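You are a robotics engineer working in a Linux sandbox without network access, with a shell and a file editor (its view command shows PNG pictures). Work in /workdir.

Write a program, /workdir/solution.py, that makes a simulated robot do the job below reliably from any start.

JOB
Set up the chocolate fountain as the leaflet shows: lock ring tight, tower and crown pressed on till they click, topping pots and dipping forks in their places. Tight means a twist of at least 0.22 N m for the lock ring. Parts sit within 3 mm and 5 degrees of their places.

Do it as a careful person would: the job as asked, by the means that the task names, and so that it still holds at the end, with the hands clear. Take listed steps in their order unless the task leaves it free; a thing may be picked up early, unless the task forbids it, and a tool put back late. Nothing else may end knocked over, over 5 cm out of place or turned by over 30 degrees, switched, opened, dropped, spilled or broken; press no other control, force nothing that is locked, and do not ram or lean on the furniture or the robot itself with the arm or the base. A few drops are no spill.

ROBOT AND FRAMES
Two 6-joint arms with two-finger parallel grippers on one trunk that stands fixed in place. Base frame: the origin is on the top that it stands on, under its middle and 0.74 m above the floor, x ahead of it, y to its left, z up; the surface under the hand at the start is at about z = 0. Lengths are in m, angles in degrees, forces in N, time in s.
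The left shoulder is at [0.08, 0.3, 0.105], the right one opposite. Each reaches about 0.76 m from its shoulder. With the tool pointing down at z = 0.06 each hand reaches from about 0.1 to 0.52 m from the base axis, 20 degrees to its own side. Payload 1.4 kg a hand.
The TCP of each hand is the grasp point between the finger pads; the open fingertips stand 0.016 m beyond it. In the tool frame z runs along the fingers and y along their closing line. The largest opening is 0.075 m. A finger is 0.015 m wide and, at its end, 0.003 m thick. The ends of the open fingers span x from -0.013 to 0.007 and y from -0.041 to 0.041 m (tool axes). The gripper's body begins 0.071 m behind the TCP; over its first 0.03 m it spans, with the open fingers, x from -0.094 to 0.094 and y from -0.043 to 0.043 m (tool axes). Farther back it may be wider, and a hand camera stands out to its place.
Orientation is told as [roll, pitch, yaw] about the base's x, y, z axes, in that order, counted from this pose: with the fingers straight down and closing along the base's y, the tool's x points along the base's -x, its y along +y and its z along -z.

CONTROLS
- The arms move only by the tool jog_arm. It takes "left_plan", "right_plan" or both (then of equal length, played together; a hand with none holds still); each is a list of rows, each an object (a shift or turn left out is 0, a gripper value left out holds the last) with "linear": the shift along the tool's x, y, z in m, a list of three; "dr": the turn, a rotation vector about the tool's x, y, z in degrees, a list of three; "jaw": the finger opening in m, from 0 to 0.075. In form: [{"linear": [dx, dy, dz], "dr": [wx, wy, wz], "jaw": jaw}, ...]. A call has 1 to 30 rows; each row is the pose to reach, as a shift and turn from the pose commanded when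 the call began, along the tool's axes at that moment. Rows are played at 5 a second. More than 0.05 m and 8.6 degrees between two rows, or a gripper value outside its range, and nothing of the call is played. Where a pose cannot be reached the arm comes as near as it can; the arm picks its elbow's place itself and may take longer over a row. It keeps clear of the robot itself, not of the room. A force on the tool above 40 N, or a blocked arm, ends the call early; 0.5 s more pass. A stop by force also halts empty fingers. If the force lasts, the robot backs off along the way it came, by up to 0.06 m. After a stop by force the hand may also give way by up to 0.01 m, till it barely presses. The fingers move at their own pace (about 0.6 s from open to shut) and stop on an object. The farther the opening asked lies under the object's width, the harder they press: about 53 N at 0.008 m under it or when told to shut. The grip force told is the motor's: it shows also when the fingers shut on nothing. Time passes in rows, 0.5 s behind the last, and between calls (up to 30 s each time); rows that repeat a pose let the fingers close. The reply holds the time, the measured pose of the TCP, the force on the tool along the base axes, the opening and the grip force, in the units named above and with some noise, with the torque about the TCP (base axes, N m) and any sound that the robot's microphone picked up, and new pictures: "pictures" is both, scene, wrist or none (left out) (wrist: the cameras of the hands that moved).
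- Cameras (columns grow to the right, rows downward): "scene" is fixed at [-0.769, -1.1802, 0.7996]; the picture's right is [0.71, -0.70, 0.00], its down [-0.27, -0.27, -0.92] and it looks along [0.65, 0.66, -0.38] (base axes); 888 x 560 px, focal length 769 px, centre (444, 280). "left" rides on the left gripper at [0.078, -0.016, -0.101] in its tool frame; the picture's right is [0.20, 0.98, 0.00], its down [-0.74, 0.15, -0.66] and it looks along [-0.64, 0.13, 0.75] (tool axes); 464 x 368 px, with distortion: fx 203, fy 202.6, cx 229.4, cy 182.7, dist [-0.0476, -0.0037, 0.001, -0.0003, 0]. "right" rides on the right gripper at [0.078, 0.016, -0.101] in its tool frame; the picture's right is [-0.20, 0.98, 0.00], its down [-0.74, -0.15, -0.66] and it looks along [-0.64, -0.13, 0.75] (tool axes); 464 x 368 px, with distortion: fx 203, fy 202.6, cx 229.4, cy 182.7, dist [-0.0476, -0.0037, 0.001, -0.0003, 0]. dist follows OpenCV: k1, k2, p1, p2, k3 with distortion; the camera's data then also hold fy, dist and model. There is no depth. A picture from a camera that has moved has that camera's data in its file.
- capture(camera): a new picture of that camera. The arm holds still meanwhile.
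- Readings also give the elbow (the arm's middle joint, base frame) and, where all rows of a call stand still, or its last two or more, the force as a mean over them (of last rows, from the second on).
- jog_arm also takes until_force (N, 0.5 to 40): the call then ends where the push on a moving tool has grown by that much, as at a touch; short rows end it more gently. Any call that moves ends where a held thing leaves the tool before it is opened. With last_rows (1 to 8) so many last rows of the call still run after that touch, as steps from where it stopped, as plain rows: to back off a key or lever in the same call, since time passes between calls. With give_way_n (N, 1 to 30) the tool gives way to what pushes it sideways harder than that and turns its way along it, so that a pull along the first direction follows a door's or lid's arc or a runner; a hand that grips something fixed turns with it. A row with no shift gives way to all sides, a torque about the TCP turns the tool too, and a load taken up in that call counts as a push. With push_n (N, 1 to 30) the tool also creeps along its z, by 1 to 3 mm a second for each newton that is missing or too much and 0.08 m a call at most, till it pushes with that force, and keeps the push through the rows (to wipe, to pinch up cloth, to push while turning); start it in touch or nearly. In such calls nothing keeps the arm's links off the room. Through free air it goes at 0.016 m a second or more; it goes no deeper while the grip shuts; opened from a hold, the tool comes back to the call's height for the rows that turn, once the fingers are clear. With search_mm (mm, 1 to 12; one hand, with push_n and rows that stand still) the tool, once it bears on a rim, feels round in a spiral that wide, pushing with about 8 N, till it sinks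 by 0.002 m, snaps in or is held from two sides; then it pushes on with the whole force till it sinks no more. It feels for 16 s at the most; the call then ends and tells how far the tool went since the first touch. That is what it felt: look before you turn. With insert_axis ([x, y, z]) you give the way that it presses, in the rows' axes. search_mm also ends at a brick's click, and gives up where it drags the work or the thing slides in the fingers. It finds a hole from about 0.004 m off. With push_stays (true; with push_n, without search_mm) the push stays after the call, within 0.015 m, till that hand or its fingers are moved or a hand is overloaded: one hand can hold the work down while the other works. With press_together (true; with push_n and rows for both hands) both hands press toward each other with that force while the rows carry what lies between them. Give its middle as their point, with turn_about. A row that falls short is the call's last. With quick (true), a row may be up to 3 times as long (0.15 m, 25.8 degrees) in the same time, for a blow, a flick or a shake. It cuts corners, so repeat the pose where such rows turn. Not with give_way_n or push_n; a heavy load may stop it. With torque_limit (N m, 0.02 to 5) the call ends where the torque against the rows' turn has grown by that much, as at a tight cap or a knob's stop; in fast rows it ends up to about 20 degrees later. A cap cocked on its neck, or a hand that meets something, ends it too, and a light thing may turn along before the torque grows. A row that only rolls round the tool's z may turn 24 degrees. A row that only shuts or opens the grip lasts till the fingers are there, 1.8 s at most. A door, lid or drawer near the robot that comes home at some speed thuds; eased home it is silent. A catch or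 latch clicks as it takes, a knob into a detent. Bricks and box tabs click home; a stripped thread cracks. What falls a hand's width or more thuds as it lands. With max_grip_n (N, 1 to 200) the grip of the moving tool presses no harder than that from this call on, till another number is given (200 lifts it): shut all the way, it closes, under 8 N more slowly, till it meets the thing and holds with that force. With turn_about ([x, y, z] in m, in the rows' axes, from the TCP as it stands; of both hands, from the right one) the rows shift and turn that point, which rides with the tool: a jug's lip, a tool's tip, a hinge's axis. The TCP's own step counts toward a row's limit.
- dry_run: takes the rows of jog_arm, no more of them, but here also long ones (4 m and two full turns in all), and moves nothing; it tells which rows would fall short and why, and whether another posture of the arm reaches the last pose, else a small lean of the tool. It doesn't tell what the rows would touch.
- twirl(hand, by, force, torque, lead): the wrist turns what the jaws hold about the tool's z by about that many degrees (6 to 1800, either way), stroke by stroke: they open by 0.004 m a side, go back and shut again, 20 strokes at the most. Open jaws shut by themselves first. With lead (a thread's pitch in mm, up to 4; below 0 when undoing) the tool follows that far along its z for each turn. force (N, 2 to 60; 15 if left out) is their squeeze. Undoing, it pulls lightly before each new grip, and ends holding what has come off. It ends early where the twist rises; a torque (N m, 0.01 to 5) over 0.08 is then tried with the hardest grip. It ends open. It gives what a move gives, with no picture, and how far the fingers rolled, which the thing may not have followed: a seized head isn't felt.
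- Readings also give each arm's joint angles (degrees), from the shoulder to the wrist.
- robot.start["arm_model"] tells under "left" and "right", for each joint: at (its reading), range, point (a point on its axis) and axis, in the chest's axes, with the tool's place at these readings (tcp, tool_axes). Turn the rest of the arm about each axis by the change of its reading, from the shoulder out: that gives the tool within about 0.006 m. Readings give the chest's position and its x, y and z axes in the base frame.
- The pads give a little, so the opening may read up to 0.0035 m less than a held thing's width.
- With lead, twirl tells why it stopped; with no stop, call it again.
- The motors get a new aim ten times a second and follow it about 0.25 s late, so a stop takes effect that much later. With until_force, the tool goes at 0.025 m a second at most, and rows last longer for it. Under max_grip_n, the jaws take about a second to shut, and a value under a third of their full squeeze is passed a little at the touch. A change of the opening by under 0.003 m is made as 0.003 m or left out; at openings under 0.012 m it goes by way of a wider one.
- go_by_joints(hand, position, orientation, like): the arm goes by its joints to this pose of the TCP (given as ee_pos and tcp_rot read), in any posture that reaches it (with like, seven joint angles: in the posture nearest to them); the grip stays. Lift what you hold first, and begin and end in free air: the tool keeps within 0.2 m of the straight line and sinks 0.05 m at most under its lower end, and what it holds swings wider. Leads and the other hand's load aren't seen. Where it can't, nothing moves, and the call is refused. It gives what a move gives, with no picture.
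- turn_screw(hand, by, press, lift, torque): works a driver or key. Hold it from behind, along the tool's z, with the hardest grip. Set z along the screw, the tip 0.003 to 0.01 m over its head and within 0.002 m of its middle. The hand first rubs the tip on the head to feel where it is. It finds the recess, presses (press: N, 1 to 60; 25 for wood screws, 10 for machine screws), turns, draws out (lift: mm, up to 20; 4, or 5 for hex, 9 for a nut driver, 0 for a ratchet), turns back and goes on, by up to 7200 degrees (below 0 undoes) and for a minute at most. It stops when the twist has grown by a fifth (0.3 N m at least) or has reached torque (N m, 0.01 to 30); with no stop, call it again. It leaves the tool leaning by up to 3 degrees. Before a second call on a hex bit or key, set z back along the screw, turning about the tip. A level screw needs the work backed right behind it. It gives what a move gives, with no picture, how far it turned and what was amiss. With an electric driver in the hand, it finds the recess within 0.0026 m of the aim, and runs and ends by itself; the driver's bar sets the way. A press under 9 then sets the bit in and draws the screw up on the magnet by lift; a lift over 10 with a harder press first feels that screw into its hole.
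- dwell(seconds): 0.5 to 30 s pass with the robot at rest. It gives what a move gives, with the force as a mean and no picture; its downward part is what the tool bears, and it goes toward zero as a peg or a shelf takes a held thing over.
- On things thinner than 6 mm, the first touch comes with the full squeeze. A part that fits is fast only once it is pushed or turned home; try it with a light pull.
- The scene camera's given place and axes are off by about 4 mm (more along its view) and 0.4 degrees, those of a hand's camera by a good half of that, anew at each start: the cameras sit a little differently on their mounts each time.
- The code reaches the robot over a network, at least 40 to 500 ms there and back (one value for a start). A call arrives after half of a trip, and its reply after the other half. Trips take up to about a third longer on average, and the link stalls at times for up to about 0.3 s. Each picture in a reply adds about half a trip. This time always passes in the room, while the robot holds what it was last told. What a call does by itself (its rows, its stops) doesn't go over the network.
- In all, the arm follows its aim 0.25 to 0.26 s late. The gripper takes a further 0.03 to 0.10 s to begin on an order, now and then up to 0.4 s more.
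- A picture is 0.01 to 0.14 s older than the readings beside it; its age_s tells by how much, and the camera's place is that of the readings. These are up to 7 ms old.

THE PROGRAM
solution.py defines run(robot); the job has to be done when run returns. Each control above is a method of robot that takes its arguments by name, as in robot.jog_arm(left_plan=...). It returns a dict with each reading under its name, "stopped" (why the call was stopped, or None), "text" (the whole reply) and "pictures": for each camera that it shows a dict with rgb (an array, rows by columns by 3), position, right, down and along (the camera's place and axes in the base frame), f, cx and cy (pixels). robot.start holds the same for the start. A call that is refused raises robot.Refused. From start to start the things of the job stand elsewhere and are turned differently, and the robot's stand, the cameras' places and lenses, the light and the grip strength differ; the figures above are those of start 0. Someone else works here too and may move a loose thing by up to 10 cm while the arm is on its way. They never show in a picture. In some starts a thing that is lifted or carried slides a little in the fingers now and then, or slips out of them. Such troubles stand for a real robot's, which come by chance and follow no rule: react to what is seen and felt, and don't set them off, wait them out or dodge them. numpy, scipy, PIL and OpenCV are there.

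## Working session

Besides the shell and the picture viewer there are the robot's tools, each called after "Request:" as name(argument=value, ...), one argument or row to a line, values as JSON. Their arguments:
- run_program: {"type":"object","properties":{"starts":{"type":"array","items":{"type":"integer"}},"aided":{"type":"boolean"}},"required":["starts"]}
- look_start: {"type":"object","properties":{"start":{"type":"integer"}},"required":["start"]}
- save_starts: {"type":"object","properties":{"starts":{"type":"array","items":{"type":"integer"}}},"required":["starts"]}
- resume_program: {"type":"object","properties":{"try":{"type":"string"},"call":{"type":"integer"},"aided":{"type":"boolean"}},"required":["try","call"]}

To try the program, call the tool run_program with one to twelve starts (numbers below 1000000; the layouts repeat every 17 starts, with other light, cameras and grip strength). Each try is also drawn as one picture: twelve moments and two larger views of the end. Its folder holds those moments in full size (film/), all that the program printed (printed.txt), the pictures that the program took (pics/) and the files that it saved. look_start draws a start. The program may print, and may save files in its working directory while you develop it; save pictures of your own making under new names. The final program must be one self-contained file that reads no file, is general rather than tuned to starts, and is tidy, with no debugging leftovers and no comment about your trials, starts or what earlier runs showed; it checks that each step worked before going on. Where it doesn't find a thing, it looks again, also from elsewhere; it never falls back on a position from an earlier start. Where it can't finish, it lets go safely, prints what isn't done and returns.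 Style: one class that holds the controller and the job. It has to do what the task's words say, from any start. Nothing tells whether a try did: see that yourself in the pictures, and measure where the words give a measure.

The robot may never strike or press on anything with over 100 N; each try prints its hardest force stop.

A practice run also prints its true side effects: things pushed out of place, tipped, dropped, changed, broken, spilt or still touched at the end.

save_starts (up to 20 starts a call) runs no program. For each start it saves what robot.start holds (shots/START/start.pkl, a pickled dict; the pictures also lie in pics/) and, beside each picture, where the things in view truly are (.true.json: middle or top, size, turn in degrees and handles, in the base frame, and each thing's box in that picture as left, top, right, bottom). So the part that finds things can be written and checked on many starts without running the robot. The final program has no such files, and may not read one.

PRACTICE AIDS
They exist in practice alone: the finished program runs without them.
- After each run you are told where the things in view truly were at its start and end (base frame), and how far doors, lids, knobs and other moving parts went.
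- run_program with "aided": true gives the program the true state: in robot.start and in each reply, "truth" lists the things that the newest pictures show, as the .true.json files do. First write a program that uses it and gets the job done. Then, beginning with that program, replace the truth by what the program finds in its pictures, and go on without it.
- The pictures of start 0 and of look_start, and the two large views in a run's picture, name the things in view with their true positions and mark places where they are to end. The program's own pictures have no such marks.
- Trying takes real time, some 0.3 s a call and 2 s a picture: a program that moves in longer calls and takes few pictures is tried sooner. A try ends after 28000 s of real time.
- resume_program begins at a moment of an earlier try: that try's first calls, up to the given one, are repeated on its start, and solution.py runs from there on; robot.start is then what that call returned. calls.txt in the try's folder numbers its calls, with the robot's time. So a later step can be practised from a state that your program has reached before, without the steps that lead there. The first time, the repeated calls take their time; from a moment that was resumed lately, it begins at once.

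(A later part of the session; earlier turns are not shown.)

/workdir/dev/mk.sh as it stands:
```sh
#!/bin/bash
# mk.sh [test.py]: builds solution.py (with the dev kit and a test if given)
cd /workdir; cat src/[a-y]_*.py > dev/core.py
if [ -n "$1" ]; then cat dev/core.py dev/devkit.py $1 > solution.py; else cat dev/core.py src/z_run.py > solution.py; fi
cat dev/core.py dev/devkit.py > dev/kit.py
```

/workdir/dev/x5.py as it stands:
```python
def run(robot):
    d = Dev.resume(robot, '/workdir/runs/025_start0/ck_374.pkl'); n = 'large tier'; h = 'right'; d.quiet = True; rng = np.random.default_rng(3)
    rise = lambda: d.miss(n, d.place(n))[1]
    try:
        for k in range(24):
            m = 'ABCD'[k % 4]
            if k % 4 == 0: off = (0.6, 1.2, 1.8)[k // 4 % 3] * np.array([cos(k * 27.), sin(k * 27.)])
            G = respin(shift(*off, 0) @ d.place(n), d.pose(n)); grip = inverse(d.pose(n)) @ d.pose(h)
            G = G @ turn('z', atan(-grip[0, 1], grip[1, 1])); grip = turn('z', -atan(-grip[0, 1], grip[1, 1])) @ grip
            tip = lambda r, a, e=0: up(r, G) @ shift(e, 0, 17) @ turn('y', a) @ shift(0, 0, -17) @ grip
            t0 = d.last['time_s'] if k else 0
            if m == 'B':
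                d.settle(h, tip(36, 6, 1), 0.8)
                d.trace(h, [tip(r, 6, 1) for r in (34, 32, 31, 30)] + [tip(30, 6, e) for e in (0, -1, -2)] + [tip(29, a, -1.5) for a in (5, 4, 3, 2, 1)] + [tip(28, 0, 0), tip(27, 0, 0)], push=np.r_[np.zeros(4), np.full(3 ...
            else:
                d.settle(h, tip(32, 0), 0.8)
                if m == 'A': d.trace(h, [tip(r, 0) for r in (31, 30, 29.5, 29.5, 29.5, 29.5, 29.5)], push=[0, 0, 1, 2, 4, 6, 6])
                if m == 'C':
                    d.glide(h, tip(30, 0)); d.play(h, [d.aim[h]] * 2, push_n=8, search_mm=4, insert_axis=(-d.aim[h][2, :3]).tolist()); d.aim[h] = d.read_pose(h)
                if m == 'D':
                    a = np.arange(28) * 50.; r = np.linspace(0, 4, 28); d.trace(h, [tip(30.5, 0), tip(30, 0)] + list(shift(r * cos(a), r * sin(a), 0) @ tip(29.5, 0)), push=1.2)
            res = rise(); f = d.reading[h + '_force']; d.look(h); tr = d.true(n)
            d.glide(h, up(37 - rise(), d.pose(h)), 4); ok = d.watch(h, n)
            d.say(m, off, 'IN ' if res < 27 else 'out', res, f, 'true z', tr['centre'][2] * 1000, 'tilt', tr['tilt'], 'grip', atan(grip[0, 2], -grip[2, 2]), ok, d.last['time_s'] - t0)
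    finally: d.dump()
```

```bash
cd /workdir; cat src/f_motion.py src/g_find.py
```

```text
    # ---- Clearance and paths ----

    @staticmethod
    def finger_balls(gap):
        balls = []
        for z, back, thick in FINGER[:-1]:
            r = thick / 2
            balls += [(x, side * (gap / 2 + r), min(z, FINGER[0][0] - r), r) for side in (-1, 1)
                      for x in np.linspace(back + r, FINGER_EDGE - r, 3 + (z < -5) + 2 * (z < -40))]
        return np.array(balls)

    def hand_balls(self, hand, gap):
        """The hand as balls (x, y, z, radius) in the tool's frame; the camera's is the last."""
        lens = self.mount[hand] @ shift(0, 0, -14)
        body = [(x, y, -74, 13) for x in np.linspace(-82, -6, 5) for y in np.linspace(-32, 32, 4)]
        body += [(-84, 0, -96, 17)] + [(-44, 0, z, 31) for z in (-100, -125, -150, -175)]
        body += [(*p, 7) for p in np.linspace((-5, 0, -123), lens[:3, 3], 6)[:-1]] + [(*lens[:3, 3], 18)]
        return np.vstack([self.finger_balls(gap), body])

    @staticmethod
    def arm_balls(frames):
        """The upper arm, the forearm and the wrist's motors as centres and radii."""
        shoulder, elbow, wrist = (frame[..., None, :3, 3] for frame in frames[:3])
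        shares = np.linspace(0, 1, 7)[:, None]
        motor = carry(frames[3], np.array([(-42.0, 0, 0), (-65, 0, 0)]))
        centres = np.concatenate([shoulder + shares * (elbow - shoulder), elbow + shares * (wrist - elbow), motor], -2)
        return centres, np.r_[np.full(14, 42.0), 37, 37]

    def fixed_gap(self, points):
        """The distance from the leaflet behind the board, the cloths at its ends and the forks' holder."""
        x, y, z = np.moveaxis(points - self.board, -1, 0)
        leaflet = np.maximum((192 - x) * cos(30) + z * sin(30), np.maximum(abs(y) - 215, z - 270))
        right_cloth = np.maximum(np.maximum(y + 440, z - 120), x - 110)
        left_cloth = np.maximum(np.maximum(455 - y, z - 55), x - 120)
        holder = np.maximum(np.maximum(abs(x - 137) - 20, abs(y + 360) - 60), z - 38)
        return np.min([leaflet, right_cloth, left_cloth, holder], 0) - self.board_doubt

    def things_gap(self, points, names):
        flat = points.reshape(-1, 3)
        gaps = np.full(len(flat), float(FAR))
        for name in names:
            model, pose = self.model[name], self.pose(name)
            near = np.flatnonzero(norm(flat - carry(pose, model.middle[None])) < model.extent + FAR)
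            gaps[near] = np.minimum(gaps[near], self.gap(name, carry(inverse(pose), flat[near])))
        return gaps.reshape(points.shape[:-1])

    def clearance(self, hand, q, opening=None, load=None):
        """The least free space round the arm at each row of joints, negative where they can't be had.

        `load` holds the points of a carried thing in the tool's frame. With the `opening` of
        a grip, the fingers' ends are meant to come close to things.
        """
        frames = self.links(hand, q)
        balls = self.hand_balls(hand, opening or self.opening(hand))
        if load is not None:
            balls = np.vstack([np.c_[load, np.zeros(len(load))], balls])
        arm, arm_radii = self.arm_balls(frames)
        centres = np.concatenate([arm[:, 7:], carry(frames[-1], balls[:, :3])], 1)
        radii = np.r_[arm_radii[7:], balls[:, 3]]
        other = next(key for key in SIDE if key != hand)
        names = [name for name in self.anchor if name != self.held(hand)]
        gaps = np.min([centres[..., 2] - (BOARD if opening else self.floor), self.fixed_gap(centres), self.things_gap(centres, names)], 0)
        gaps = gaps - radii
        if opening:
            tips, fingers = balls[:, 2] >= 0, balls[:, 2] > -62
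            gaps[:, -len(balls):] = gaps[:, -len(balls):] * (1 + fingers + tips) + 12 * tips
        room = gaps.min(1)

        robot = to_segment(centres, *MAST) - 55
        for side in SIDE.values():
            robot = np.minimum(robot, to_segment(centres, (60, 300 * side, 0), (60, 300 * side, 100)) - 80)
        shoulder, along = arm[:, :1], arm[:, 6:7] - arm[:, :1]
        share = np.clip(((centres[:, 7:] - shoulder) * along).sum(-1) / UPPER_ARM ** 2, 0, 1)
        robot[:, 7:] = np.minimum(robot[:, 7:], norm(centres[:, 7:] - shoulder - share[..., None] * along) - 62)
        far = self.links(other, self.joints(other))
        spine = [frame[:3, 3] for frame in far] + [carry(far[3], np.array([[-65.0, 0, 0]]))[0]]
        spine += list(carry(far[4], np.array([(-44.0, 0, -65), self.mount[other][:3, 3]])))
        for a, b, width in ((0, 1, 70), (1, 2, 70), (2, 6, 65), (3, 5, 60), (6, 4, 80), (6, 7, 45)):
            robot = np.minimum(robot, to_segment(centres, spine[a], spine[b]) - width)
        return np.min([room, 4 * (robot - radii).min(1), 10 * (self.joint_room(hand, q) - 1)], 0)

    def load(self, hand):
        """Points all over the thing that a hand holds, in the tool's frame."""
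        name = self.held(hand)
        if name is None:
            return None
        points = self.model[name].points
        return carry(inverse(self.pose(hand)) @ self.pose(name), points[::max(1, len(points) // 50)])

    def route(self, hand, goal, margin=14.0):
        """Joint waypoints to the goal through free air, keeping a carried thing about as upright as it is."""
        start, load, name = self.joints(hand), self.load(hand), self.held(hand)
        ends = np.array([start, goal])
        spare = np.minimum(self.clearance(hand, ends, load=load), margin) - 1.5
        in_hand = inverse(self.pose(hand)) @ self.pose(name) if name else np.eye(4)
        tipping = lean(self.links(hand, ends)[-1] @ in_hand).max() + 12 if name else 180

        def passable(q):
            away = norm(q[:, None] - ends)
            need = np.minimum(spare + 0.5 * away, margin).min(1)
            return (self.clearance(hand, q, load=load) >= need) & (lean(self.links(hand, q)[-1] @ in_hand) <= tipping)

        def free(a, b):
            return passable(np.linspace(a, b, int(abs(b - a).max() / 1.5) + 2)).all()

        if free(start, goal):
            return [goal]
        for scatter in (1.0, 2.0, 3.0):
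            shares = self.random.choice([0, 0, 1, 1, 0.25, 0.5, 0.75], size=(600, 1))
            noise = self.random.normal(size=(600, 6)) * self.random.uniform(0.1, scatter, (600, 1))
            nodes = start + shares * (goal - start) + noise * (15, 15, 15, 15, 15, 25)
            if tipping < 45:
                carried = self.links(hand, nodes)[-1] @ in_hand
                upright = shift(*carried[:, :3, 3].T) @ turn('z', atan(carried[:, 1, 0], carried[:, 0, 0]))
                nodes = self.solve(hand, upright @ inverse(in_hand))
            nodes = np.vstack([ends, nodes[passable(nodes)][:150]])
            cost = norm((nodes[:, None] - nodes) * (1, 1, 1, 0.6, 0.6, 0.4)) ** 1.2 + 10
            cost[0, 1] = cost[1, 0] = 0
            checked = set()
            while len(checked) < 250:
                total, previous = dijkstra(cost, indices=1, return_predecessors=True)
                if np.isinf(total[0]):
                    break
                path = [0]
                while path[-1] != 1:
                    path.append(previous[path[-1]])
                for a, b in zip(path, path[1:]):
                    if (a, b) not in checked:
                        checked.add((a, b))
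                        if not free(nodes[a], nodes[b]):
                            cost[a, b] = cost[b, a] = 0
                            break
                else:
                    return list(nodes[path[1:]])
        return None

    # ---- Moving ----

    def take_reply(self, reply):
        self.reading.update({key: value for key, value in reply.items() if key.startswith(tuple(SIDE))})
        self.sounds += reply['text']

    def play(self, hand, poses, jaw=None, **options):
        """Commands poses in the motors' terms; tells whether all of them were played."""
        if jaw is not None:
            self.jaw[hand] = float(np.clip(jaw, 0, OPEN))
        for first in range(0, len(poses), 30):
            part = np.array(poses[first:first + 30])
            rows = [{'linear': (step[:3] / 1000).tolist(), 'dr': step[3:].tolist(), 'jaw': self.jaw[hand] / 1000}
                    for step in untwist(inverse(self.aim[hand]) @ part)]
            reply = self.robot.jog_arm(**{hand + '_plan': rows}, **options)
            self.take_reply(reply)
            self.aim[hand] = part[-1]
            if reply['stopped'] or any('out of reach' in key for key in reply):
                self.aim[hand] = self.read_pose(hand)
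                return False
        return True

    def follow(self, hand, waypoints, pace=40.0, **options):
        """Plays a path of joint waypoints, easing in and out."""
        corners = [self.told_joints(hand, self.aim[hand]), *waypoints]
        poses = self.chain(hand, np.vstack([np.linspace(a, b, 150) for a, b in zip(corners, corners[1:])]))[-1]
        steps = untwist(inverse(poses[:-1]) @ poses[1:])
        rows = np.r_[0, np.cumsum(np.maximum(norm(steps[:, :3]) / pace, norm(steps[:, 3:]) / 7))]
        strides = np.arange(int(rows[-1]) + 3)
        strides = np.cumsum(np.minimum(np.minimum(strides, strides[::-1]) + 1, 3) / 3)
        chosen = np.minimum(np.searchsorted(rows, strides / strides[-1] * rows[-1]), len(poses) - 1)
        return self.play(hand, [*poses[chosen], poses[-1]], **options)

    def travel(self, hand, goal):
        """Goes to these joints through free air; tells whether it got there."""
        waypoints = self.route(hand, goal)
        self.lag[hand] = np.zeros(6)
        return waypoints is not None and self.follow(hand, waypoints, 30.0 if self.held(hand) else 40.0)

    def aimed(self, hand):
        """The true pose that the tool is being drawn to."""
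        return self.links(hand, self.told_joints(hand, self.aim[hand]) - self.lag[hand] - self.give[hand])[-1]

    def trace(self, hand, tools, push=0.0, **options):
        """Takes the tool through true poses, one a row, while it bears straight down with `push` newtons."""
        q = self.solve(hand, np.array(tools))
        heights = self.chain(hand, q[:, None] + np.vstack([np.zeros(6), 0.01 * np.eye(6)]))[-1][..., 2, 3]
        levers = np.degrees(heights[:, 1:] - heights[:, :1]) / 10
        give = -GIVE * levers * np.reshape(push, (-1, 1))
        self.give[hand] = give[-1]
        return self.play(hand, self.chain(hand, q + self.lag[hand] + give)[-1], **options)

    def glide(self, hand, tool, pace=12.0, **options):
        """Takes the tool straight to a true pose."""
        start = self.aimed(hand)
        step = untwist(inverse(start) @ tool)
        shares = np.linspace(0, 1, 2 + int(max(norm(step[:3]) / pace, norm(step[3:]) / 4)))[1:, None]
        return self.trace(hand, start @ twist(shares * step), **options)

    def settle(self, hand, tool, within=0.8):
        """Glides in free air and makes up for the joints' lag; tells whether the tool got near."""
        for _ in range(4):
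            self.glide(hand, tool)
            miss = norm(self.pose(hand)[:3, 3] - tool[:3, 3])
            lag = np.clip(self.told_joints(hand, self.aim[hand]) - self.joints(hand), -2, 2)
            self.lag[hand] += 0.8 * (lag - self.lag[hand])
            if miss < within:
                break
        return miss < 3

    def grip(self, hand, opening, **options):
        """Moves the fingers alone."""
        self.play(hand, [self.aim[hand]] * 3, opening, **options)

    def viewpoints(self, hand, target, distances, slants=(0, 55), count=3000):
        """Joint rows from which the camera has the target in the clear part of its picture."""
        uniform = lambda low, high: self.random.uniform(low, high, count)
        cameras = (shift(*target) @ turn('z', uniform(0, 360)) @ turn('y', 180 + uniform(*slants))
                   @ shift(0, 0, -uniform(*distances)) @ turn('z', uniform(0, 360))
                   @ turn('y', uniform(-15, 15)) @ turn('x', uniform(-26, -16)))
        q = self.solve(hand, cameras @ inverse(self.mount[hand]))
        q = q[self.joint_room(hand, q) > 4]
        return q[self.clearance(hand, q, load=self.load(hand)) > 22] if len(q) else q

    # ---- Finding things ----

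    def visit(self, hand, options, cost):
        """Goes to the cheapest reachable row of joints and takes a picture there."""
        for q in options[np.argsort(cost)[:4]]:
            if self.travel(hand, q):
                self.views.append(self.look(hand))
                return self.views[-1]
        return None

    def spot_base(self, view):
        """Seeks the base at each large pink patch of a picture, at any heading."""
        count, _, boxes, middles = cv2.connectedComponentsWithStats(np.uint8(self.colour_map(view, 'pink') > 0.5))
        camera, lens, best = self.camera(view), view.lens, None
        for patch in 1 + np.argsort(-boxes[1:, cv2.CC_STAT_AREA])[:3]:
            ray = camera[:3, :3] @ [*((middles[patch] - (lens['cx'], lens['cy'])) / lens['f']), 1]
            x, y, _ = camera[:3, 3] + ray * (60 - camera[2, 3]) / min(ray[2], -0.1)
            if boxes[patch, cv2.CC_STAT_AREA] < 600 or abs(y) > 330:
                continue
            steps = np.mgrid[-28:29:4, -28:29:4].reshape(2, -1)
            poses = shift(x + steps[0], y + steps[1], BOARD) @ turn('z', np.arange(0, 360, 4.0))[:, None]
            seen = inverse(camera) @ poses
            merit = np.array([self.score(view, 'base', row[len(row) // 2], row, 3) for row in seen])
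            for heading in np.argsort(-merit.max(1))[:5]:
                pose = poses[heading, merit[heading].argmax()]
                self.suppose('base', pose, (30, 30, 0.05, 0.02, 0.02, 5))
                fit = self.locate(view, 'base')
                if fit and (best is None or fit.share > best[0].share):
                    best = fit, pose
        self.anchor.pop('base', None)
        if best is None or best[0].share < 0.45:
            return False
        self.suppose('base', best[1], (30, 30, 0.05, 0.02, 0.02, 5))
        self.absorb(view, 'base', best[0])
        return True

    def find_base(self, hand):
        for target in ((240, 10, 50), (240, 100, 50), (240, -80, 50), (330, 10, 50)):
            options = self.viewpoints(hand, target, (300, 380), (0, 35))
            view = self.visit(hand, options, norm(options - self.joints(hand)))
            if view and self.spot_base(view):
                return True
        return False

    def calibrate(self, hand, count=10):
        """Learns an arm's errors from pictures of the base, taken in widely differing postures."""
        options = self.viewpoints(hand, self.pose('base')[:3, 3] + (0, 0, 40), (210, 330), (0, 60), 12000)
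        chosen, path = [np.argmin(norm(options - self.joints(hand)))], [self.joints(hand)]
        while len(chosen) < count:
            chosen.append(np.argmax(norm((options[:, None] - options[chosen]) * (1, 1, 1, 1, 1, 0.5)).min(1)))
        seen = 0
        while chosen:
            index = min(chosen, key=lambda i: norm(options[i] - self.joints(hand)))
            chosen.remove(index)
            view = self.visit(hand, options[[index]], [0])
            seen += bool(view and self.observe(view, 'base'))
        return seen

    def park(self, hand):
        return norm(self.joints(hand) - PARKED) < 5 or self.travel(hand, PARKED)

    def make_way(self, hand):
        """Parks the other arm."""
        return all(self.park(other) for other in SIDE if other != hand)

    def quality(self, view, cameras, points):
        """How poorly each camera pose shows each point, in mm of an upright view's distance."""
        around = np.array([(0, 0, 0), (18, 0, 0), (-18, 0, 0), (0, 18, 0), (0, -18, 0)])
        local = carry(inverse(cameras), (points + around[:, None]).reshape(-1, 3))
        local = local.reshape(local.shape[:-2] + (5, -1, 3))
        shows = self.pick_pixels(view.free, self.project(view, local)).all(-2)
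        above = np.maximum(cameras[..., 2, 3, None] - points[:, 2], 1)
        return np.where(shows, norm(local[..., 0, :, :]) ** 2 / above, np.inf)

    def survey(self, hand, points, times=3, most=8):
        """Takes pictures from above till each point shows well in several of them."""
        last = self.look(hand)
        targets = points[self.random.choice(len(points), 12)]
        options = np.vstack([self.viewpoints(hand, target, (220, 310), (0, 35), 1000) for target in targets])
        good = self.quality(last, self.links(hand, options)[-1] @ self.mount[hand], points) < 380
        wanted, views = np.full(len(points), float(times)), []
        while len(views) < most and len(options) and (good @ wanted).max() > 0.04 * len(points):
            gain = good @ wanted
            view = self.visit(hand, options, norm(options - self.joints(hand)) / 1000 - gain / gain.max())
            if view is None:
                break
            self.observe(view, 'base')
            views.append(view)
            wanted = np.maximum(wanted - (self.quality(view, self.camera(view), points) < 380), 0)
            fresh = norm(options - view.q) > 15
            options, good = options[fresh], good[fresh]
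        return views

    def best_views(self, views, point, count):
        """The pictures that show a point best: near, steep and clear of the hand."""
        costs = [self.quality(view, camera, point[None])[0] for view, camera in views]
        return [views[i] for i in np.argsort(costs)[:count] if costs[i] < 900]

    def attitudes(self, name, fallen):
        """The ways a thing may rest with its middle over the origin, each with its spread."""
        middle = self.model[name].middle
        if fallen:
            tip, height = LYING[name]
            return [(shift(0, 0, BOARD + height) @ turn('z', heading) @ turn('y', tip) @ shift(*-middle),
                     (4, 4, 1.5, 2, 2, 5)) for heading in range(0, 360, 8)]
        if name == 'auger':
            return [(shift(0, 0, BOARD) @ turn('z', spin), (3, 3, 0.7, 1, 1, 25)) for spin in range(0, 360, 60)]
        if name in SEATS:
            return [(shift(0, 0, BOARD - 1), (6, 6, 3, 8, 8, 0.1))]
        if name in HOLES:
            return [(shift(0, 0, BOARD + 5), (3, 3, 0.7, 2, 2, 0.1))]
        return [(shift(0, 0, BOARD), (3, 3, 0.7, 0.5, 0.5, 0.1))]

    def candidates(self, name, views, attitudes, cells):
        """The likeliest distinct poses of a thing in these 40 mm cells of the board."""
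        model, found = self.model[name], []
        others = [other for other in self.anchor if other != name and self.bearer[other] not in SIDE]
        steps = np.mgrid[-18:20:4, -18:20:4].reshape(2, -1)
        height = carry(attitudes[0][0], model.middle[None])[0, 2]
        for x, y in cells:
            middles = np.c_[x + steps[0], y + steps[1], np.full(len(steps.T), height)]
            middles = middles[(self.things_gap(middles, others) > 0.7 * model.radius)
                              & (self.fixed_gap(middles) + 2 * self.board_doubt > -5)]
            chosen = self.best_views(views, np.array([x, y, height]), 3) if len(middles) else []
            for attitude, spread in attitudes if chosen else ():
                poses = shift(middles[:, 0], middles[:, 1], 0) @ attitude
                seen = [inverse(camera) @ poses for _, camera in chosen]
                tint = np.mean([self.tint(view, name, row) for (view, _), row in zip(chosen, seen)], 0)
                if tint.max() < 0.1:
                    break
                if tint.max() > 0.3:
                    merit = np.mean([self.score(view, name, row[len(row) // 2], row, 2)
                                     for (view, _), row in zip(chosen, seen)], 0)
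                    found.append((merit.max(), poses[merit.argmax()], spread))
        distinct = []
        for _, pose, spread in sorted(found, key=lambda entry: -entry[0])[:200]:
            if all(norm(pose[:3, 3] - other[:3, 3]) > 12 for other, _ in distinct):
                distinct.append((pose, spread))
        return distinct[:6 + len(attitudes) // 3]

    def try_pose(self, name, views, pose, spread):
        """How well the pictures bear out a thing near this pose, and the pose that fits best."""
        kept = self.state.copy(), self.spread.copy(), dict(self.anchor)
        self.suppose(name, pose, spread)
        merits = []
        for view, camera in self.best_views(views, carry(pose, self.model[name].middle[None])[0], 3):
            self.loosen(view.hand, 0)
            fit = self.locate(view, name)
            if fit:
                merits.append(fit.share * min(1, 0.4 + self.tint(view, name, fit.seen)) - 0.004 * fit.surprise)
                self.absorb(view, name, fit)
        pose = self.pose(name)
        self.state, self.spread, self.anchor = kept
        return sum(merits) / (len(merits) + 0.2), pose

    def search(self, name, views, cells):
        """Seeks a thing in these pictures, and keeps it if it's there."""
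        self.anchor.pop(name, None)
        views = [(view, self.camera(view)) for view in views]
        for fallen in (False, True)[:1 + (name in LYING)]:
            tries = [(*self.try_pose(name, views, pose, spread), spread)
                     for pose, spread in self.candidates(name, views, self.attitudes(name, fallen), cells)]
            self.tries = tries
            merit, pose, spread = max(tries, key=lambda entry: entry[0], default=(0, None, None))
            if merit > 0.35:
                self.suppose(name, pose, spread)
                return True
        return False

    def find(self, name):
        """Looks anew for a thing: round the place where it was, then all over the board."""
        areas = [CELLS]
        if name in self.anchor:
            areas.insert(0, CELLS[norm(CELLS - self.middle(name)[:2]) < 140])
            del self.anchor[name]
        for cells in areas:
            views = []
            for hand, side in SIDE.items():
                own = cells[(side * cells[:, 1] > 0) if len(cells) > 60 else np.full(len(cells), side * cells[:, 1].mean() > 0)]
                if len(own):
                    self.make_way(hand)
                    views += self.survey(hand, np.c_[own, np.full(len(own), 25.0)])
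            if self.search(name, views, cells):
                return True
        return False
```

```bash
cd /workdir; cat src/h_plan.py src/i_handle.py dev/devkit.py dev/off.py dev/show.py dev/log dev/ed.py
```

```text
    # ---- Choosing grips ----

    def place(self, name):
        """The pose that a thing has when it's mounted."""
        return self.pose('base') @ shift(*PLACES[name][0])

    def rate(self, hand, tools, opening, rise):
        """How comfortably the hand can come down from `rise` above to each of these tool poses."""
        q = self.solve(hand, up(np.linspace(0, rise, 4)[:, None], tools))
        room = self.joint_room(hand, q).min(0)
        rating = np.minimum(4 * (room - 3), 20)
        able = rating > 0
        if able.any():
            free = self.clearance(hand, q[:, able].reshape(-1, 6), opening).reshape(4, -1).min(0)
            rating[able] = np.minimum(rating[able], free)
        return np.where(rating > 3, rating - abs(q[0, :, 4] - 90) / 25 - abs(q[0, :, 5]) / 50, -np.inf)

    def best_spin(self, hand, name, pose, grip, opening, rise):
        """The best way round to hold a thing that is at this pose: its rating and the thing's pose."""
        kept = self.state.copy(), self.spread.copy(), dict(self.anchor), dict(self.bearer)
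        self.suppose(name, pose, np.zeros(6))
        poses = pose @ turn('z', np.arange(0, 360, 5.0))
        rating = self.rate(hand, poses @ grip, opening, rise)
        if lean(pose) > 45:
            rating[abs((poses @ grip)[:, 2, 1]) > 0.1] = -np.inf
        self.state, self.spread, self.anchor, self.bearer = kept
        return rating.max(), poses[rating.argmax()]

    def choose(self, name, source, target, rise, hands=SIDE):
        """The best hand and grip to take a thing from one pose to another, or None."""
        choices = []
        for hand in hands:
            for grip in GRIPS[name]:
                taking, spun = self.best_spin(hand, name, source, grip.pose, grip.opening, 45)
                if taking > -np.inf:
                    giving, _ = self.best_spin(hand, name, target, grip.pose, grip.opening, rise)
                    choices.append(SimpleNamespace(hand=hand, grip=grip, spin=inverse(source) @ spun,
                                                   merit=min(taking, giving) + (taking + giving) / 10 - grip.cost))
        return max((choice for choice in choices if choice.merit > -np.inf), key=lambda c: c.merit, default=None)

    # ---- Taking and placing ----

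    def watch(self, hand, name):
        """Takes a picture and measures the fountain and one thing in it; tells whether that thing showed."""
        view = self.look(hand)
        if self.bearer[name] in SIDE:
            self.unsettle(name, (0.3, 0.1, 0.3, 0.3, 1, 0.3))
        shows = self.observe(view, name)
        if not shows and self.bearer[name] in SIDE:
            self.unsettle(name, (4, 1, 4, 3, 10, 3))
            shows = self.observe(view, name)
        for other in [other for other in self.anchor if other != name and 'base' in (other, self.bearer[other])]:
            self.observe(view, other)
        return shows

    def take(self, name, choice):
        """Picks a thing up; tells whether it is in the hand."""
        hand, grip = choice.hand, choice.grip
        planned = self.pose(name) @ choice.spin
        tool = lambda: respin(self.pose(name), planned) @ grip.pose
        self.make_way(hand)
        self.jaw[hand] = grip.opening
        if not self.travel(hand, self.solve(hand, up(45, tool()))):
            return False
        self.unsettle(name, (3, 3, 0.5, 0.5, 0.5, 0.5))
        for height in (22, 0):
            if not self.watch(hand, name):
                return False
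            self.settle(hand, up(height + 4, tool()), 1.2)
        self.glide(hand, tool())
        pose = self.pose(name)
        self.grip(hand, 0)
        self.say('gap', self.opening(hand), grip.width, self.reading[hand + '_gripper_force'], self.reading[hand + '_force'], untwist(inverse(tool()) @ self.pose(hand)))
        self.suppose(name, pose, (1.5, 1.5, 1.5, 2, 4, 2), hand)
        self.settle(hand, up(45, self.pose(hand)), 2)
        return self.watch(hand, name)

    def bring(self, name, goal):
        """The tool's pose that has the held thing at a goal, spun as it is now."""
        now = self.pose(name)
        return respin(goal, now) @ inverse(now) @ self.pose(self.bearer[name])

    def miss(self, name, goal):
        """How far a thing is beside and above a goal, and how much it leans."""
        between = inverse(goal) @ self.pose(name)
        return norm(between[:2, 3]), between[2, 3], lean(between)

    def align(self, name, goal):
        """Brings the held thing to where goal() says, by sight."""
        hand = self.bearer[name]
        for _ in range(3):
            self.settle(hand, self.bring(name, goal()), 0.6)
            if not self.watch(hand, name):
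                return False
            beside, above, tilt = self.miss(name, goal())
            self.say('align', beside, above, tilt, self.rel(name))
            if beside < 0.8 and abs(above) < 1.5 and tilt < 1:
                break
        return True

    def hover(self, name, goal, rise, opening):
        """Carries the held thing to above a goal."""
        hand = self.bearer[name]
        grip = inverse(self.pose(name)) @ self.pose(hand)
        rating, spun = self.best_spin(hand, name, goal, grip, opening, rise)
        return rating > -np.inf and self.travel(hand, self.solve(hand, up(rise, spun @ grip)))

    def release(self, name, opening, rise, bearer, hand=None):
        hand = hand or self.bearer[name]
        pose = self.pose(name)
        self.glide(hand, self.pose(hand))
        self.grip(hand, opening)
        self.suppose(name, pose, (2, 2, 3, 2, 2, 2), bearer)
        self.glide(hand, up(rise, self.pose(hand)))
        return self.watch(hand, name)

    def twist_ring(self, hand, angle, **options):
        """Turns the gripped lock ring along its thread, clockwise for a positive angle."""
        axis, angles = self.pose('lock ring'), np.linspace(0, angle, 2 + int(abs(angle) / 7))[1:]
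        turned = axis @ up(-PITCH * angles / 360, turn('z', -angles)) @ inverse(axis)
        return self.trace(hand, turned @ self.aimed(hand), **options)

    def tighten(self, hand):
        """Screws the lock ring down in strokes till it is tight on the basin."""
        name, grip = 'lock ring', GRIPS['lock ring'][0]
        for _ in range(14):
            tools = self.pose(name) @ turn('z', np.arange(0, 360, 5.0)) @ grip.pose
            q = self.solve(hand, tools)
            start = np.argmax(np.where(self.joint_room(hand, q) > 5, SIDE[hand] * q[:, 5], -np.inf))
            self.jaw[hand] = grip.opening
            back = SIDE[hand] * (q[start, 5] - self.joints(hand)[5])
            self.twist_ring(hand, -back)
            self.settle(hand, tools[start], 1.2)
            self.grip(hand, 0)
            free = self.twist_ring(hand, 200, torque_limit=0.25)
            torque = self.reading[hand + '_moment'][2]
            self.say('stroke', free, torque, self.joints(hand))
            for _ in range(0 if free else 8):
                if torque > TIGHT:
                    break
                self.twist_ring(hand, 3)
                torque = self.reading[hand + '_moment'][2]
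                self.say('creep', torque)
            self.glide(hand, self.pose(hand))
            self.grip(hand, grip.opening)
            self.unsettle(name, (0.2, 0.2, 1, 0.2, 0.2, 0))
            self.unsettle('base', (0.5, 0.5, 0, 0, 0, 0.5))
            if not self.watch(hand, name):
                return False
            if torque > TIGHT:
                return self.miss(name, self.place(name))[1] < 2.5
        return False


import pickle, time
np.set_printoptions(precision=1, suppress=True, linewidth=200, legacy='1.25')
TRUE = {'base': 'fountain base', 'basin': 'fountain basin', 'tower': 'fountain tower', 'crown': 'fountain crown', 'white pot': 'white topping pot', 'pink pot': 'pink topping pot',
        'red fork': 'red dipping fork', 'teal fork': 'teal dipping fork', 'yellow fork': 'yellow dipping fork'}
class Spy:
    def __init__(s, robot, dev): s.r, s.dev, s.start, s.Refused = robot, dev, robot.start, getattr(robot, 'Refused', None)
    def __getattr__(s, k):
        def call(**a):
            d = s.dev; r = getattr(s.r, k)(**a); d.calls += 1; d.note_truth(r); d.last = r
            if k == 'capture': d.now = {t['name']: t for t in r.get('truth') or []}
            odd = {x: r[x] for x in r if not x.startswith(('left_', 'right_', 'chest')) and 'joints allow' not in x and x not in ('taken', 'stopped', 'text', 'time_s', 'pictures', 'truth')}
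            if odd or r.get('stopped'): d.say('!!', k, r.get('stopped'), odd)
            return r
        return call
class Dev(Fountain):
    quiet = False
    def __init__(s, robot):
        s.log = open('dev.txt', 'w'); s.all_views = []; s.truth = {}; s.t0 = time.time(); s.calls = 0; s.count = 0; s.now = {}
        super().__init__(Spy(robot, s)); s.note_truth(robot.start)
    def say(s, *a): print(f'[{s.calls}]', *[round(float(x), 1) if isinstance(x, (float, np.floating)) else np.array(x) if isinstance(x, tuple) else x for x in a], file=s.log, flush=True)
    def note_truth(s, r):
        for t in r.get('truth') or []: s.truth[t['name']] = t
    def true(s, name): return s.truth.get(TRUE.get(name, name))
    def look(s, hand):
        v = super().look(hand); v.n = s.calls; v.truth = s.now; s.all_views.append(v)
        v.before = s.memory(); return v
    def memory(s): return dict(state=s.state.copy(), spread=s.spread.copy(), anchor=dict(s.anchor), bearer=dict(s.bearer), reading={k: x for k, x in s.reading.items() if k.startswith(('left', 'right'))})
    def observe(s, view, name, *a, **k):
        s.fit = None; ok = super().observe(view, name, *a, **k); f = s.fit
        if not s.quiet and f is not None and (not ok or name == getattr(s, 'focus', name)): s.say(f"  {view.hand[0]} {name}: {'ok' if ok else 'NO'} {f.share:.2f} n{f.count} s{f.surprise:.0f}", s.rel(name))
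        return ok
    def watch(s, hand, name): s.focus = name; return super().watch(hand, name)
    def locate(s, view, name): s.fit = super().locate(view, name); return s.fit
    def rel(s, name):
        """estimate and truth, both relative to the base"""
        t, b = s.true(name), s.true('base'); e = s.middle(name) - s.pose('base')[:3, 3] * [1, 1, 0]
        if not (t and b): return f'{e} lean {lean(s.pose(name)):.1f}'
        tr = 1000 * (np.array(t['centre']) - np.array(b['centre']) * [1, 1, 0])
        return f"{e} lean {lean(s.pose(name)):.1f} true {tr.round().astype(int)} {t['tilt']}" + ('' if TRUE.get(name, name) in s.now else ' (old)')
    def thin(s, views): return [dict(vars(v), maps={}, image=None, free=None) for v in views]
    def fat(s, v):
        v = SimpleNamespace(**v); v.image = cv2.GaussianBlur(v.lens['rgb'].astype(np.float32), (0, 0), 0.7); v.free = s.uncovered(v); return v
    def dump(s, path='dump.pkl'):
        pickle.dump(dict(s.memory(), views=s.thin(s.all_views), start=s.first if hasattr(s, 'first') else dict(s.robot.start), truth=s.truth, board=s.board), open(path, 'wb'))
    def check(s, tag):
        D = {k: x for k, x in vars(s).items() if k not in ('log', 'robot', 'model', 'all_views', 'views', 'last')}
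        D['first'] = s.first if hasattr(s, 'first') else dict(s.robot.start); D['views'] = s.thin(s.views)
        pickle.dump(D, open(f'ck_{s.calls}.pkl', 'wb')); s.say('CHECKPOINT', tag, f'{time.time() - s.t0:.0f}s')
    @classmethod
    def resume(cls, robot, path):
        s = cls.__new__(cls); vars(s).update(pickle.load(open(path, 'rb'))); s.log = open('dev.txt', 'w'); s.robot = Spy(robot, s); s.t0 = time.time()
        s.model = {name: s.build(**shape) for name, shape in SHAPES.items()}; s.all_views = []; s.views = [s.fat(v) for v in s.views]
        return s
    def aided_start(s):
        s.quiet = True; s.park('right'); s.find_base('left')
        for hand in SIDE:
            s.say('cal', s.calibrate(hand, 8)); s.park(hand)
        s.quiet = False
        off = (s.pose('base')[:3, 3] - 1000 * np.array(s.true('base')['centre'])) * [1, 1, 0]
        for n in PLACES:
            t = s.true(n); c = 1000 * np.array(t['centre']) + off
            if t['tilt'] > 45: s.suppose(n, shift(*c) @ turn('z', t['yaw']) @ turn('y', 94.8) @ shift(0, 0, -60), (4, 4, 1.5, 2, 2, 5))
            else: s.suppose(n, shift(*(c - s.model[n].middle)), s.attitudes(n, False)[0][1])
        s.board = s.pose('auger')[:3, 3] * [1, 1, 0] + [-65, 135, 0]; s.board_doubt = 4; s.floor = 48
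    def fetch(s, n):
        for _ in range(3):
            c = s.choose(n, s.pose(n), s.place(n), PLACES[n][1][0] + 8); s.say(n, c.hand, c.merit, 'tilt', atan(c.grip.pose[0, 2], -c.grip.pose[2, 2]))
            if s.take(n, c): s.c = c; return c
            if s.bearer[n] in SIDE: raise RuntimeError('not seen in hand')
            s.quiet = True; s.say('find', s.find(n), [round(t[0], 2) for t in s.tries]); s.quiet = False
from kit import *
import os
os.chdir('/workdir/v')
class Fake:
    """kinematic stand-in: follows the rows exactly"""
    def __init__(s, start): s.start = start; s.f = None; s.calls = 0
    def jog_arm(s, **k):
        s.calls += 1; out = {'stopped': None, 'text': ''}
        for h in SIDE:
            if h+'_plan' in k:
                r = k[h+'_plan'][-1]; T = s.f.aim[h] @ twist(np.r_[np.array(r['linear'])*1000, r['dr']])
                out[h+'_ee_pos'] = T[:3, 3]/1000; out[h+'_tcp_rot'] = Rotation.from_matrix((T @ turn('y', 180))[:3, :3]).as_euler('xyz', degrees=True); out[h+'_finger_gap'] = r['jaw']
        return out
def fresh(start, cls=Dev):
    if isinstance(start, int): start = pickle.load(open(f'/workdir/shots/{start}/start.pkl', 'rb'))
    r = Fake(start); d = cls(r); r.f = d; return d
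def put(d, h, q):
    T = d.chain(h, q)[-1]; d.aim[h] = T
    d.reading[h+'_ee_pos'] = T[:3, 3]/1000; d.reading[h+'_tcp_rot'] = Rotation.from_matrix((T @ turn('y', 180))[:3, :3]).as_euler('xyz', degrees=True)
def load(run, state=True, file='dump.pkl'):
    import glob
    D = pickle.load(open(glob.glob(f'/workdir/runs/{run}*/{file}')[0], 'rb')); d = fresh(D['start']); d.truth = D['truth']
    d.all_views = [d.fat(v) for v in D['views']]
    if state:
        d.state, d.spread, d.anchor = D['state'], D['spread'], D['anchor']; d.bearer = D.get('bearer', dict.fromkeys(d.anchor))
        d.reading.update(D.get('reading', {}))
        if 'board' in D: d.board = D['board']; d.board_doubt = 4; d.floor = 8
    d.say = print
    return d
def at(d, n):
    """the program's memory just before it used picture n"""
    v = next(v for v in d.all_views if v.n == n); m = v.before
    d.state, d.spread, d.anchor, d.bearer = m['state'].copy(), m['spread'].copy(), dict(m['anchor']), dict(m['bearer']); d.reading.update(m['reading']); d.now = v.truth; d.truth.update(v.truth)
    return v
def after(d, n):
    """picture n, with the memory after it was used"""
    v = at(d, n); later = [w for w in d.all_views if w.n > n]; q = d.quiet; d.quiet = True
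    for name in sorted(d.anchor, key=lambda k: d.bearer[k] not in SIDE): d.observe(v, name)
    d.quiet = q; return v
def draw(d, v, names=None, k=2, seen=None, crop=None):
    im = cv2.resize(v.lens['rgb'], None, fx=k, fy=k, interpolation=cv2.INTER_CUBIC); cam = d.camera(v); U = []
    for n in (names if names is not None else d.anchor):
        Z = inverse(cam) @ d.pose(n) if seen is None else seen
        u = d.project(v, carry(Z, d.edges(n, Z, cam if seen is None else None)[0])); u = u[d.pick_pixels(v.free, u)]; U.append(u)
        for x, y in (u+.5)*k-.5: cv2.circle(im, (int(x*16), int(y*16)), 12, (0, 255, 0), -1, cv2.LINE_AA, 4)
    if crop:
        u = np.vstack(U); c = (u.max(0)+u.min(0))/2*k if len(u) else np.array([232, 184])*k; im = cv2.getRectSubPix(im, (crop, crop), tuple(map(float, c)))
    cv2.putText(im, f'{v.n}{v.hand[0]}', (3, 14), 0, .5, (0, 255, 255), 1)
    return im
def save(ims, cols=3, out='/workdir/v/a.png'):
    h = max(i.shape[0] for i in ims); w = max(i.shape[1] for i in ims)
    W = np.zeros((h*((len(ims)+cols-1)//cols), w*cols, 3), np.uint8)
    for k, i in enumerate(ims): W[k//cols*h:k//cols*h+i.shape[0], k%cols*w:k%cols*w+i.shape[1]] = i
    cv2.imwrite(out, W[..., ::-1])
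from off import *
import sys
# show.py RUN k cols crop n1 n2 ... (n:name draws only that thing; n- draws nothing)
d=load(sys.argv[1]); k,cols,crop=map(int,sys.argv[2:5]); ims=[]
for a in sys.argv[5:]:
    n=int(a.split(':')[0].rstrip('-')); v=after(d,n); names=[] if a.endswith('-') else [x for x in d.anchor if a.split(':')[1] in x] if ':' in a else None
    ims.append(draw(d,v,names,k,crop=crop or None))
save(ims,cols)
#!/bin/bash
# log [run]: the newest (or given) run's dev log
r=$(ls -d /workdir/runs/${1:-}* | tail -1); echo $r; sed 's/  */ /g; s/\[ /[/g' $r/dev.txt | cut -c1-${W:-260}
def sub(path, a, b):
    path = '/workdir/' + path; s = open(path).read(); assert a in s, (path, a); open(path, 'w').write(s.replace(a, b, 1))
def between(path, a, b, new):
    """replaces from a up to (not including) b; b None = to the end"""
    path = '/workdir/' + path; s = open(path).read(); i = s.index(a); j = len(s) if b is None else s.index(b, i + 1); open(path, 'w').write(s[:i] + new + s[j:])
```

View /workdir/start0/pics/000_scene.png

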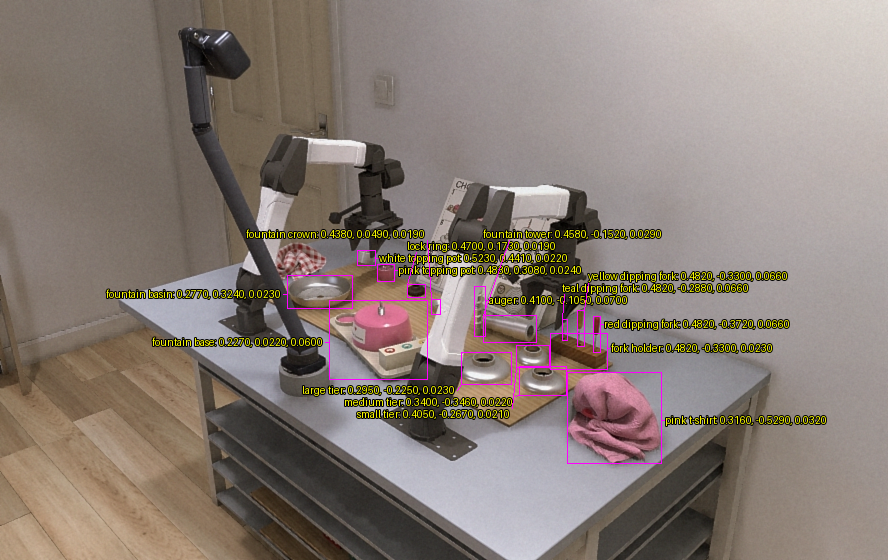

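```bash
cd /workdir; sed -i "/t0 = d.last/d; s/, d.last\['time_s'\] - t0//" dev/x5.py; dev/mk.sh dev/x5.py; cat dev/x5.py | head -12; python -c "import ast;ast.parse(open('solution.py').read())"
```

```text
def run(robot):
    d = Dev.resume(robot, '/workdir/runs/025_start0/ck_374.pkl'); n = 'large tier'; h = 'right'; d.quiet = True; rng = np.random.default_rng(3)
    rise = lambda: d.miss(n, d.place(n))[1]
    try:
        for k in range(24):
            m = 'ABCD'[k % 4]
            if k % 4 == 0: off = (0.6, 1.2, 1.8)[k // 4 % 3] * np.array([cos(k * 27.), sin(k * 27.)])
            G = respin(shift(*off, 0) @ d.place(n), d.pose(n)); grip = inverse(d.pose(n)) @ d.pose(h)
            G = G @ turn('z', atan(-grip[0, 1], grip[1, 1])); grip = turn('z', -atan(-grip[0, 1], grip[1, 1])) @ grip
            tip = lambda r, a, e=0: up(r, G) @ shift(e, 0, 17) @ turn('y', a) @ shift(0, 0, -17) @ grip
            if m == 'B':
                d.settle(h, tip(36, 6, 1), 0.8)
```

Request:
resume_program(
  try="025_start0",
  call=374,
  aided=true,
)

```text
start 0: the program ran to its end; ended at 1150 s after 194 calls; force stops 0; side effects: cf tier large is still touched; picture: runs/027_start0/film.png
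truly, at the start (base frame, m): fountain base middle [0.227, 0.022, 0.06], turned -105.0 degrees; fountain basin middle [0.277, 0.324, 0.023], turned 47.0 degrees; auger middle [0.41, -0.105, 0.07], turned -90.0 degrees; large tier middle [0.295, -0.225, 0.023], turned -90.0 degrees; medium tier middle [0.34, -0.346, 0.022], turned -90.0 degrees; small tier middle [0.405, -0.267, 0.021], turned -90.0 degrees; pink topping pot middle [0.483, 0.308, 0.024], turned -54.0 degrees; white topping pot middle [0.523, 0.441, 0.022], turned 40.0 degrees; red dipping fork middle [0.482, -0.372, 0.066], turned -90.0 degrees; teal dipping fork middle [0.482, -0.288, 0.066], turned -90.0 degrees; yellow dipping fork middle [0.482, -0.33, 0.066], turned -90.0 degrees; lock ring middle [0.47, 0.173, 0.019], turned -101.0 degrees; fountain tower middle [0.458, -0.152, 0.029], turned 97.0 degrees; fountain crown middle [0.438, 0.049, 0.019], turned 37.0 degrees; fork holder middle [0.482, -0.33, 0.023], turned 0.0 degrees; pink t-shirt middle [0.316, -0.529, 0.032], its own corners (two of the hem, then the upper outer ends) [[0.32, -0.608, 0.001], [0.312, -0.536, 0.001], [0.414, -0.48, 0.001], [0.239, -0.584, 0.001]], the middle of its top edge [0.338, -0.445, 0.005], 20% lying open
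truly, at the end (base frame, m): fountain base middle [0.226, 0.022, 0.06], turned -105.0 degrees; fountain basin middle [0.227, 0.023, 0.093], turned -25.0 degrees; large tier middle [0.223, 0.018, 0.134], turned -48.0 degrees; medium tier middle [0.34, -0.346, 0.022], turned -90.0 degrees; small tier middle [0.405, -0.267, 0.021], turned -90.0 degrees; red dipping fork middle [0.482, -0.372, 0.066], turned -90.0 degrees; teal dipping fork middle [0.482, -0.288, 0.066], turned -90.0 degrees; yellow dipping fork middle [0.482, -0.33, 0.066], turned -90.0 degrees; lock ring middle [0.226, 0.022, 0.092], turned -152.0 degrees; fountain tower middle [0.222, 0.018, 0.157], turned 162.0 degrees; fountain crown middle [0.438, 0.049, 0.019], turned 37.0 degrees; fountain board middle [0.345, 0.03, 0.012], turned -90.0 degrees; leaflet middle [0.627, 0.03, 0.133], turned -90.0 degrees; red checked napkin middle [0.343, 0.563, 0.02], its own corners [[0.238, 0.586, 0.001], [0.293, 0.512, 0.001], [0.304, 0.483, 0.001], [0.455, 0.633, 0.001]], 26% lying open; fork holder middle [0.482, -0.33, 0.023], turned 0.0 degrees
```

```bash
cd /workdir; dev/log
```

```text
/workdir/runs/027_start0
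[380] A [0.6 0. ] IN 13.6 [0.3, 1.3, -0.9] true z 142.0 tilt 2 grip 49.9 True
[388] B [0.6 0. ] out 29.0 [-0.9, -0.2, 4.3] true z 157.0 tilt 3 grip 49.7 True
[394] !! jog_arm stopped in row 2 (right hand): it sank and bears again, or is held from two sides; the commanded pose is now the measured one {'the right tool went since the first touch': [-0.0011, -0.0016, -0.0107], 'stopped in row 2 (right hand)': 'it sank 
[396] !! jog_arm None {'heard': 'pop'}
[397] C [0.6 0. ] IN 18.3 [-0.6, -1.1, -1.0] true z 145.0 tilt 9 grip 52.2 False
[405] D [0.6 0. ] IN 23.7 [1.2, 3.7, -1.2] true z 150.0 tilt 15 grip 52.2 False
[413] A [-0.4 1.1] IN 20.4 [-0.8, -3.2, 0.8] true z 148.0 tilt 15 grip 52.2 True
[421] B [-0.4 1.1] IN 15.8 [0.8, -0.1, 0.5] true z 144.0 tilt 3 grip 65.6 True
[425] !! jog_arm stopped in row 2 (right hand): it sank and bears again, or is held from two sides; the commanded pose is now the measured one {'the right tool went since the first touch': [0.0014, 0.0006, -0.0042], 'stopped in row 2 (right hand)': 'it sank an
[428] C [-0.4 1.1] out 32.2 [-0.8, -1.3, -1.2] true z 160.0 tilt 8 grip 65.7 True
[436] D [-0.4 1.1] IN 24.3 [1.2, 1.8, -0.4] true z 148.0 tilt 19 grip 64.3 False
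[444] A [-1.5 -1.1] IN 23.6 [-0.4, -0.4, 3.5] true z 148.0 tilt 17 grip 64.3 True
[452] B [-1.5 -1.1] out 41.9 [2.0, 0.4, 5.7] true z 165.0 tilt 18 grip 54.9 True
[458] !! jog_arm None {'the right tool went since the first touch': [0.0031, 0.0001, -0.0052]}
[460] !! jog_arm stopped in row 7 (right hand): the arm was blocked; the commanded pose is now the measured one {'stops so far': 1, 'stopped in row 7 (right hand)': 'the arm was blocked; the commanded pose is now the measured one'}
[461] C [-1.5 -1.1] out 36.1 [0.9, -0.9, 7.8] true z 160.0 tilt 9 grip 58.0 True
[462] !! jog_arm None {'stops so far': 1}
[463] !! jog_arm None {'stops so far': 1}
[464] !! jog_arm None {'stops so far': 1}
[465] !! jog_arm None {'stops so far': 1}
[466] !! jog_arm None {'stops so far': 1}
[468] !! jog_arm None {'stops so far': 1}
[469] D [-1.5 -1.1] IN 24.6 [0.6, 2.7, -0.8] true z 150.0 tilt 14 grip 59.1 True
[470] !! jog_arm None {'stops so far': 1}
[471] !! jog_arm None {'stops so far': 1}
[472] !! jog_arm None {'stops so far': 1}
[473] !! jog_arm None {'stops so far': 1}
[474] !! jog_arm None {'stops so far': 1}
[476] !! jog_arm None {'stops so far': 1}
[477] A [0.5 -0.4] IN 9.4 [0.6, 1.3, 3.0] true z 137.0 tilt 3 grip 70.0 True
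[478] !! jog_arm None {'stops so far': 1}
[479] !! jog_arm None {'stops so far': 1}
[480] !! jog_arm None {'stops so far': 1}
[481] !! jog_arm None {'stops so far': 1}
[482] !! jog_arm None {'stops so far': 1}
[484] !! jog_arm None {'stops so far': 1}
[485] B [0.5 -0.4] IN 17.3 [0.9, 1.6, -0.3] true z 144.0 tilt 3 grip 70.0 True
[486] !! jog_arm None {'stops so far': 1}
[487] !! jog_arm None {'stops so far': 1}
[488] !! jog_arm None {'stops so far': 1}
[489] !! jog_arm None {'stops so far': 1}
[490] !! jog_arm None {'stops so far': 1}
[491] !! jog_arm None {'the right tool went since the first touch': [-0.0004, 0.0003, -0.002], 'stops so far': 1}
[493] !! jog_arm None {'stops so far': 1}
[494] C [0.5 -0.4] IN -2.4 [-3.6, -8.9, 6.9] true z 129.0 tilt 2 grip 70.0 True
[495] !! jog_arm None {'stops so far': 1}
[496] !! jog_arm None {'stops so far': 1}
[497] !! jog_arm None {'stops so far': 1}
[498] !! jog_arm None {'stops so far': 1}
[499] !! jog_arm None {'stops so far': 1}
[501] !! jog_arm None {'stops so far': 1}
[502] D [0.5 -0.4] IN 6.8 [0.8, 2.3, 0.0] true z 135.0 tilt 3 grip 79.9 True
[503] !! jog_arm None {'stops so far': 1}
[504] !! jog_arm None {'stops so far': 1}
[505] !! jog_arm None {'stops so far': 1}
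[506] !! jog_arm None {'stops so far': 1}
[507] !! jog_arm None {'stops so far': 1}
[509] !! jog_arm None {'stops so far': 1}
[510] A [0.4 1.1] IN 3.3 [0.5, -1.4, 0.9] true z 130.0 tilt 5 grip 73.0 True
[511] !! jog_arm None {'stops so far': 1}
[512] !! jog_arm None {'stops so far': 1}
[513] !! jog_arm None {'stops so far': 1}
[514] !! jog_arm None {'stops so far': 1}
[515] !! jog_arm None {'stops so far': 1}
[517] !! jog_arm None {'stops so far': 1}
[518] B [0.4 1.1] IN 2.8 [1.1, 2.5, -0.7] true z 131.0 tilt 6 grip 72.3 True
[519] !! jog_arm None {'stops so far': 1}
[520] !! jog_arm None {'stops so far': 1}
[521] !! jog_arm None {'stops so far': 1}
[522] !! jog_arm None {'stops so far': 1}
[523] !! jog_arm None {'stops so far': 1}
[524] !! jog_arm None {'the right tool went since the first touch': [-0.0012, 0.0018, -0.0023], 'stops so far': 1}
[526] !! jog_arm None {'stops so far': 1}
[527] C [0.4 1.1] IN -4.7 [-1.7, -7.7, 10.4] true z 128.0 tilt 3 grip 71.7 False
[528] !! jog_arm None {'stops so far': 1}
[529] !! jog_arm None {'stops so far': 1}
[530] !! jog_arm None {'stops so far': 1}
[531] !! jog_arm None {'stops so far': 1}
[532] !! jog_arm None {'stops so far': 1}
[534] !! jog_arm None {'stops so far': 1}
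[535] D [0.4 1.1] IN 5.1 [2.1, 4.6, 2.0] true z 134.0 tilt 13 grip 71.7 True
[536] !! jog_arm None {'stops so far': 1}
[537] !! jog_arm None {'stops so far': 1}
[538] !! jog_arm None {'stops so far': 1}
[539] !! jog_arm None {'stops so far': 1}
[540] !! jog_arm None {'stops so far': 1}
[542] !! jog_arm None {'stops so far': 1}
[543] A [-1.8 0. ] IN 2.1 [4.0, 3.4, 4.6] true z 131.0 tilt 5 grip 79.4 True
[544] !! jog_arm None {'stops so far': 1}
[545] !! jog_arm None {'stops so far': 1}
[546] !! jog_arm None {'stops so far': 1}
[547] !! jog_arm None {'stops so far': 1}
[548] !! jog_arm None {'stops so far': 1}
[550] !! jog_arm None {'stops so far': 1}
[551] B [-1.8 0. ] IN 3.6 [1.4, 0.3, 2.7] true z 131.0 tilt 5 grip 77.1 True
[552] !! jog_arm None {'stops so far': 1}
[553] !! jog_arm None {'stops so far': 1}
[554] !! jog_arm None {'stops so far': 1}
[555] !! jog_arm None {'stops so far': 1}
[556] !! jog_arm None {'stops so far': 1}
[557] !! jog_arm None {'the right tool went since the first touch': [0.0004, -0.0015, -0.002], 'stops so far': 1}
[559] !! jog_arm None {'stops so far': 1}
[560] C [-1.8 0. ] IN 0.1 [0.0, -0.2, 8.9] true z 129.0 tilt 1 grip 77.0 True
[561] !! jog_arm None {'stops so far': 1}
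[562] !! jog_arm None {'stops so far': 1}
[563] !! jog_arm None {'stops so far': 1}
[564] !! jog_arm None {'stops so far': 1}
[565] !! jog_arm None {'stops so far': 1}
[567] !! jog_arm None {'stops so far': 1}
[568] D [-1.8 0. ] IN 6.2 [1.6, 7.0, 0.2] true z 134.0 tilt 4 grip 81.7 True
```

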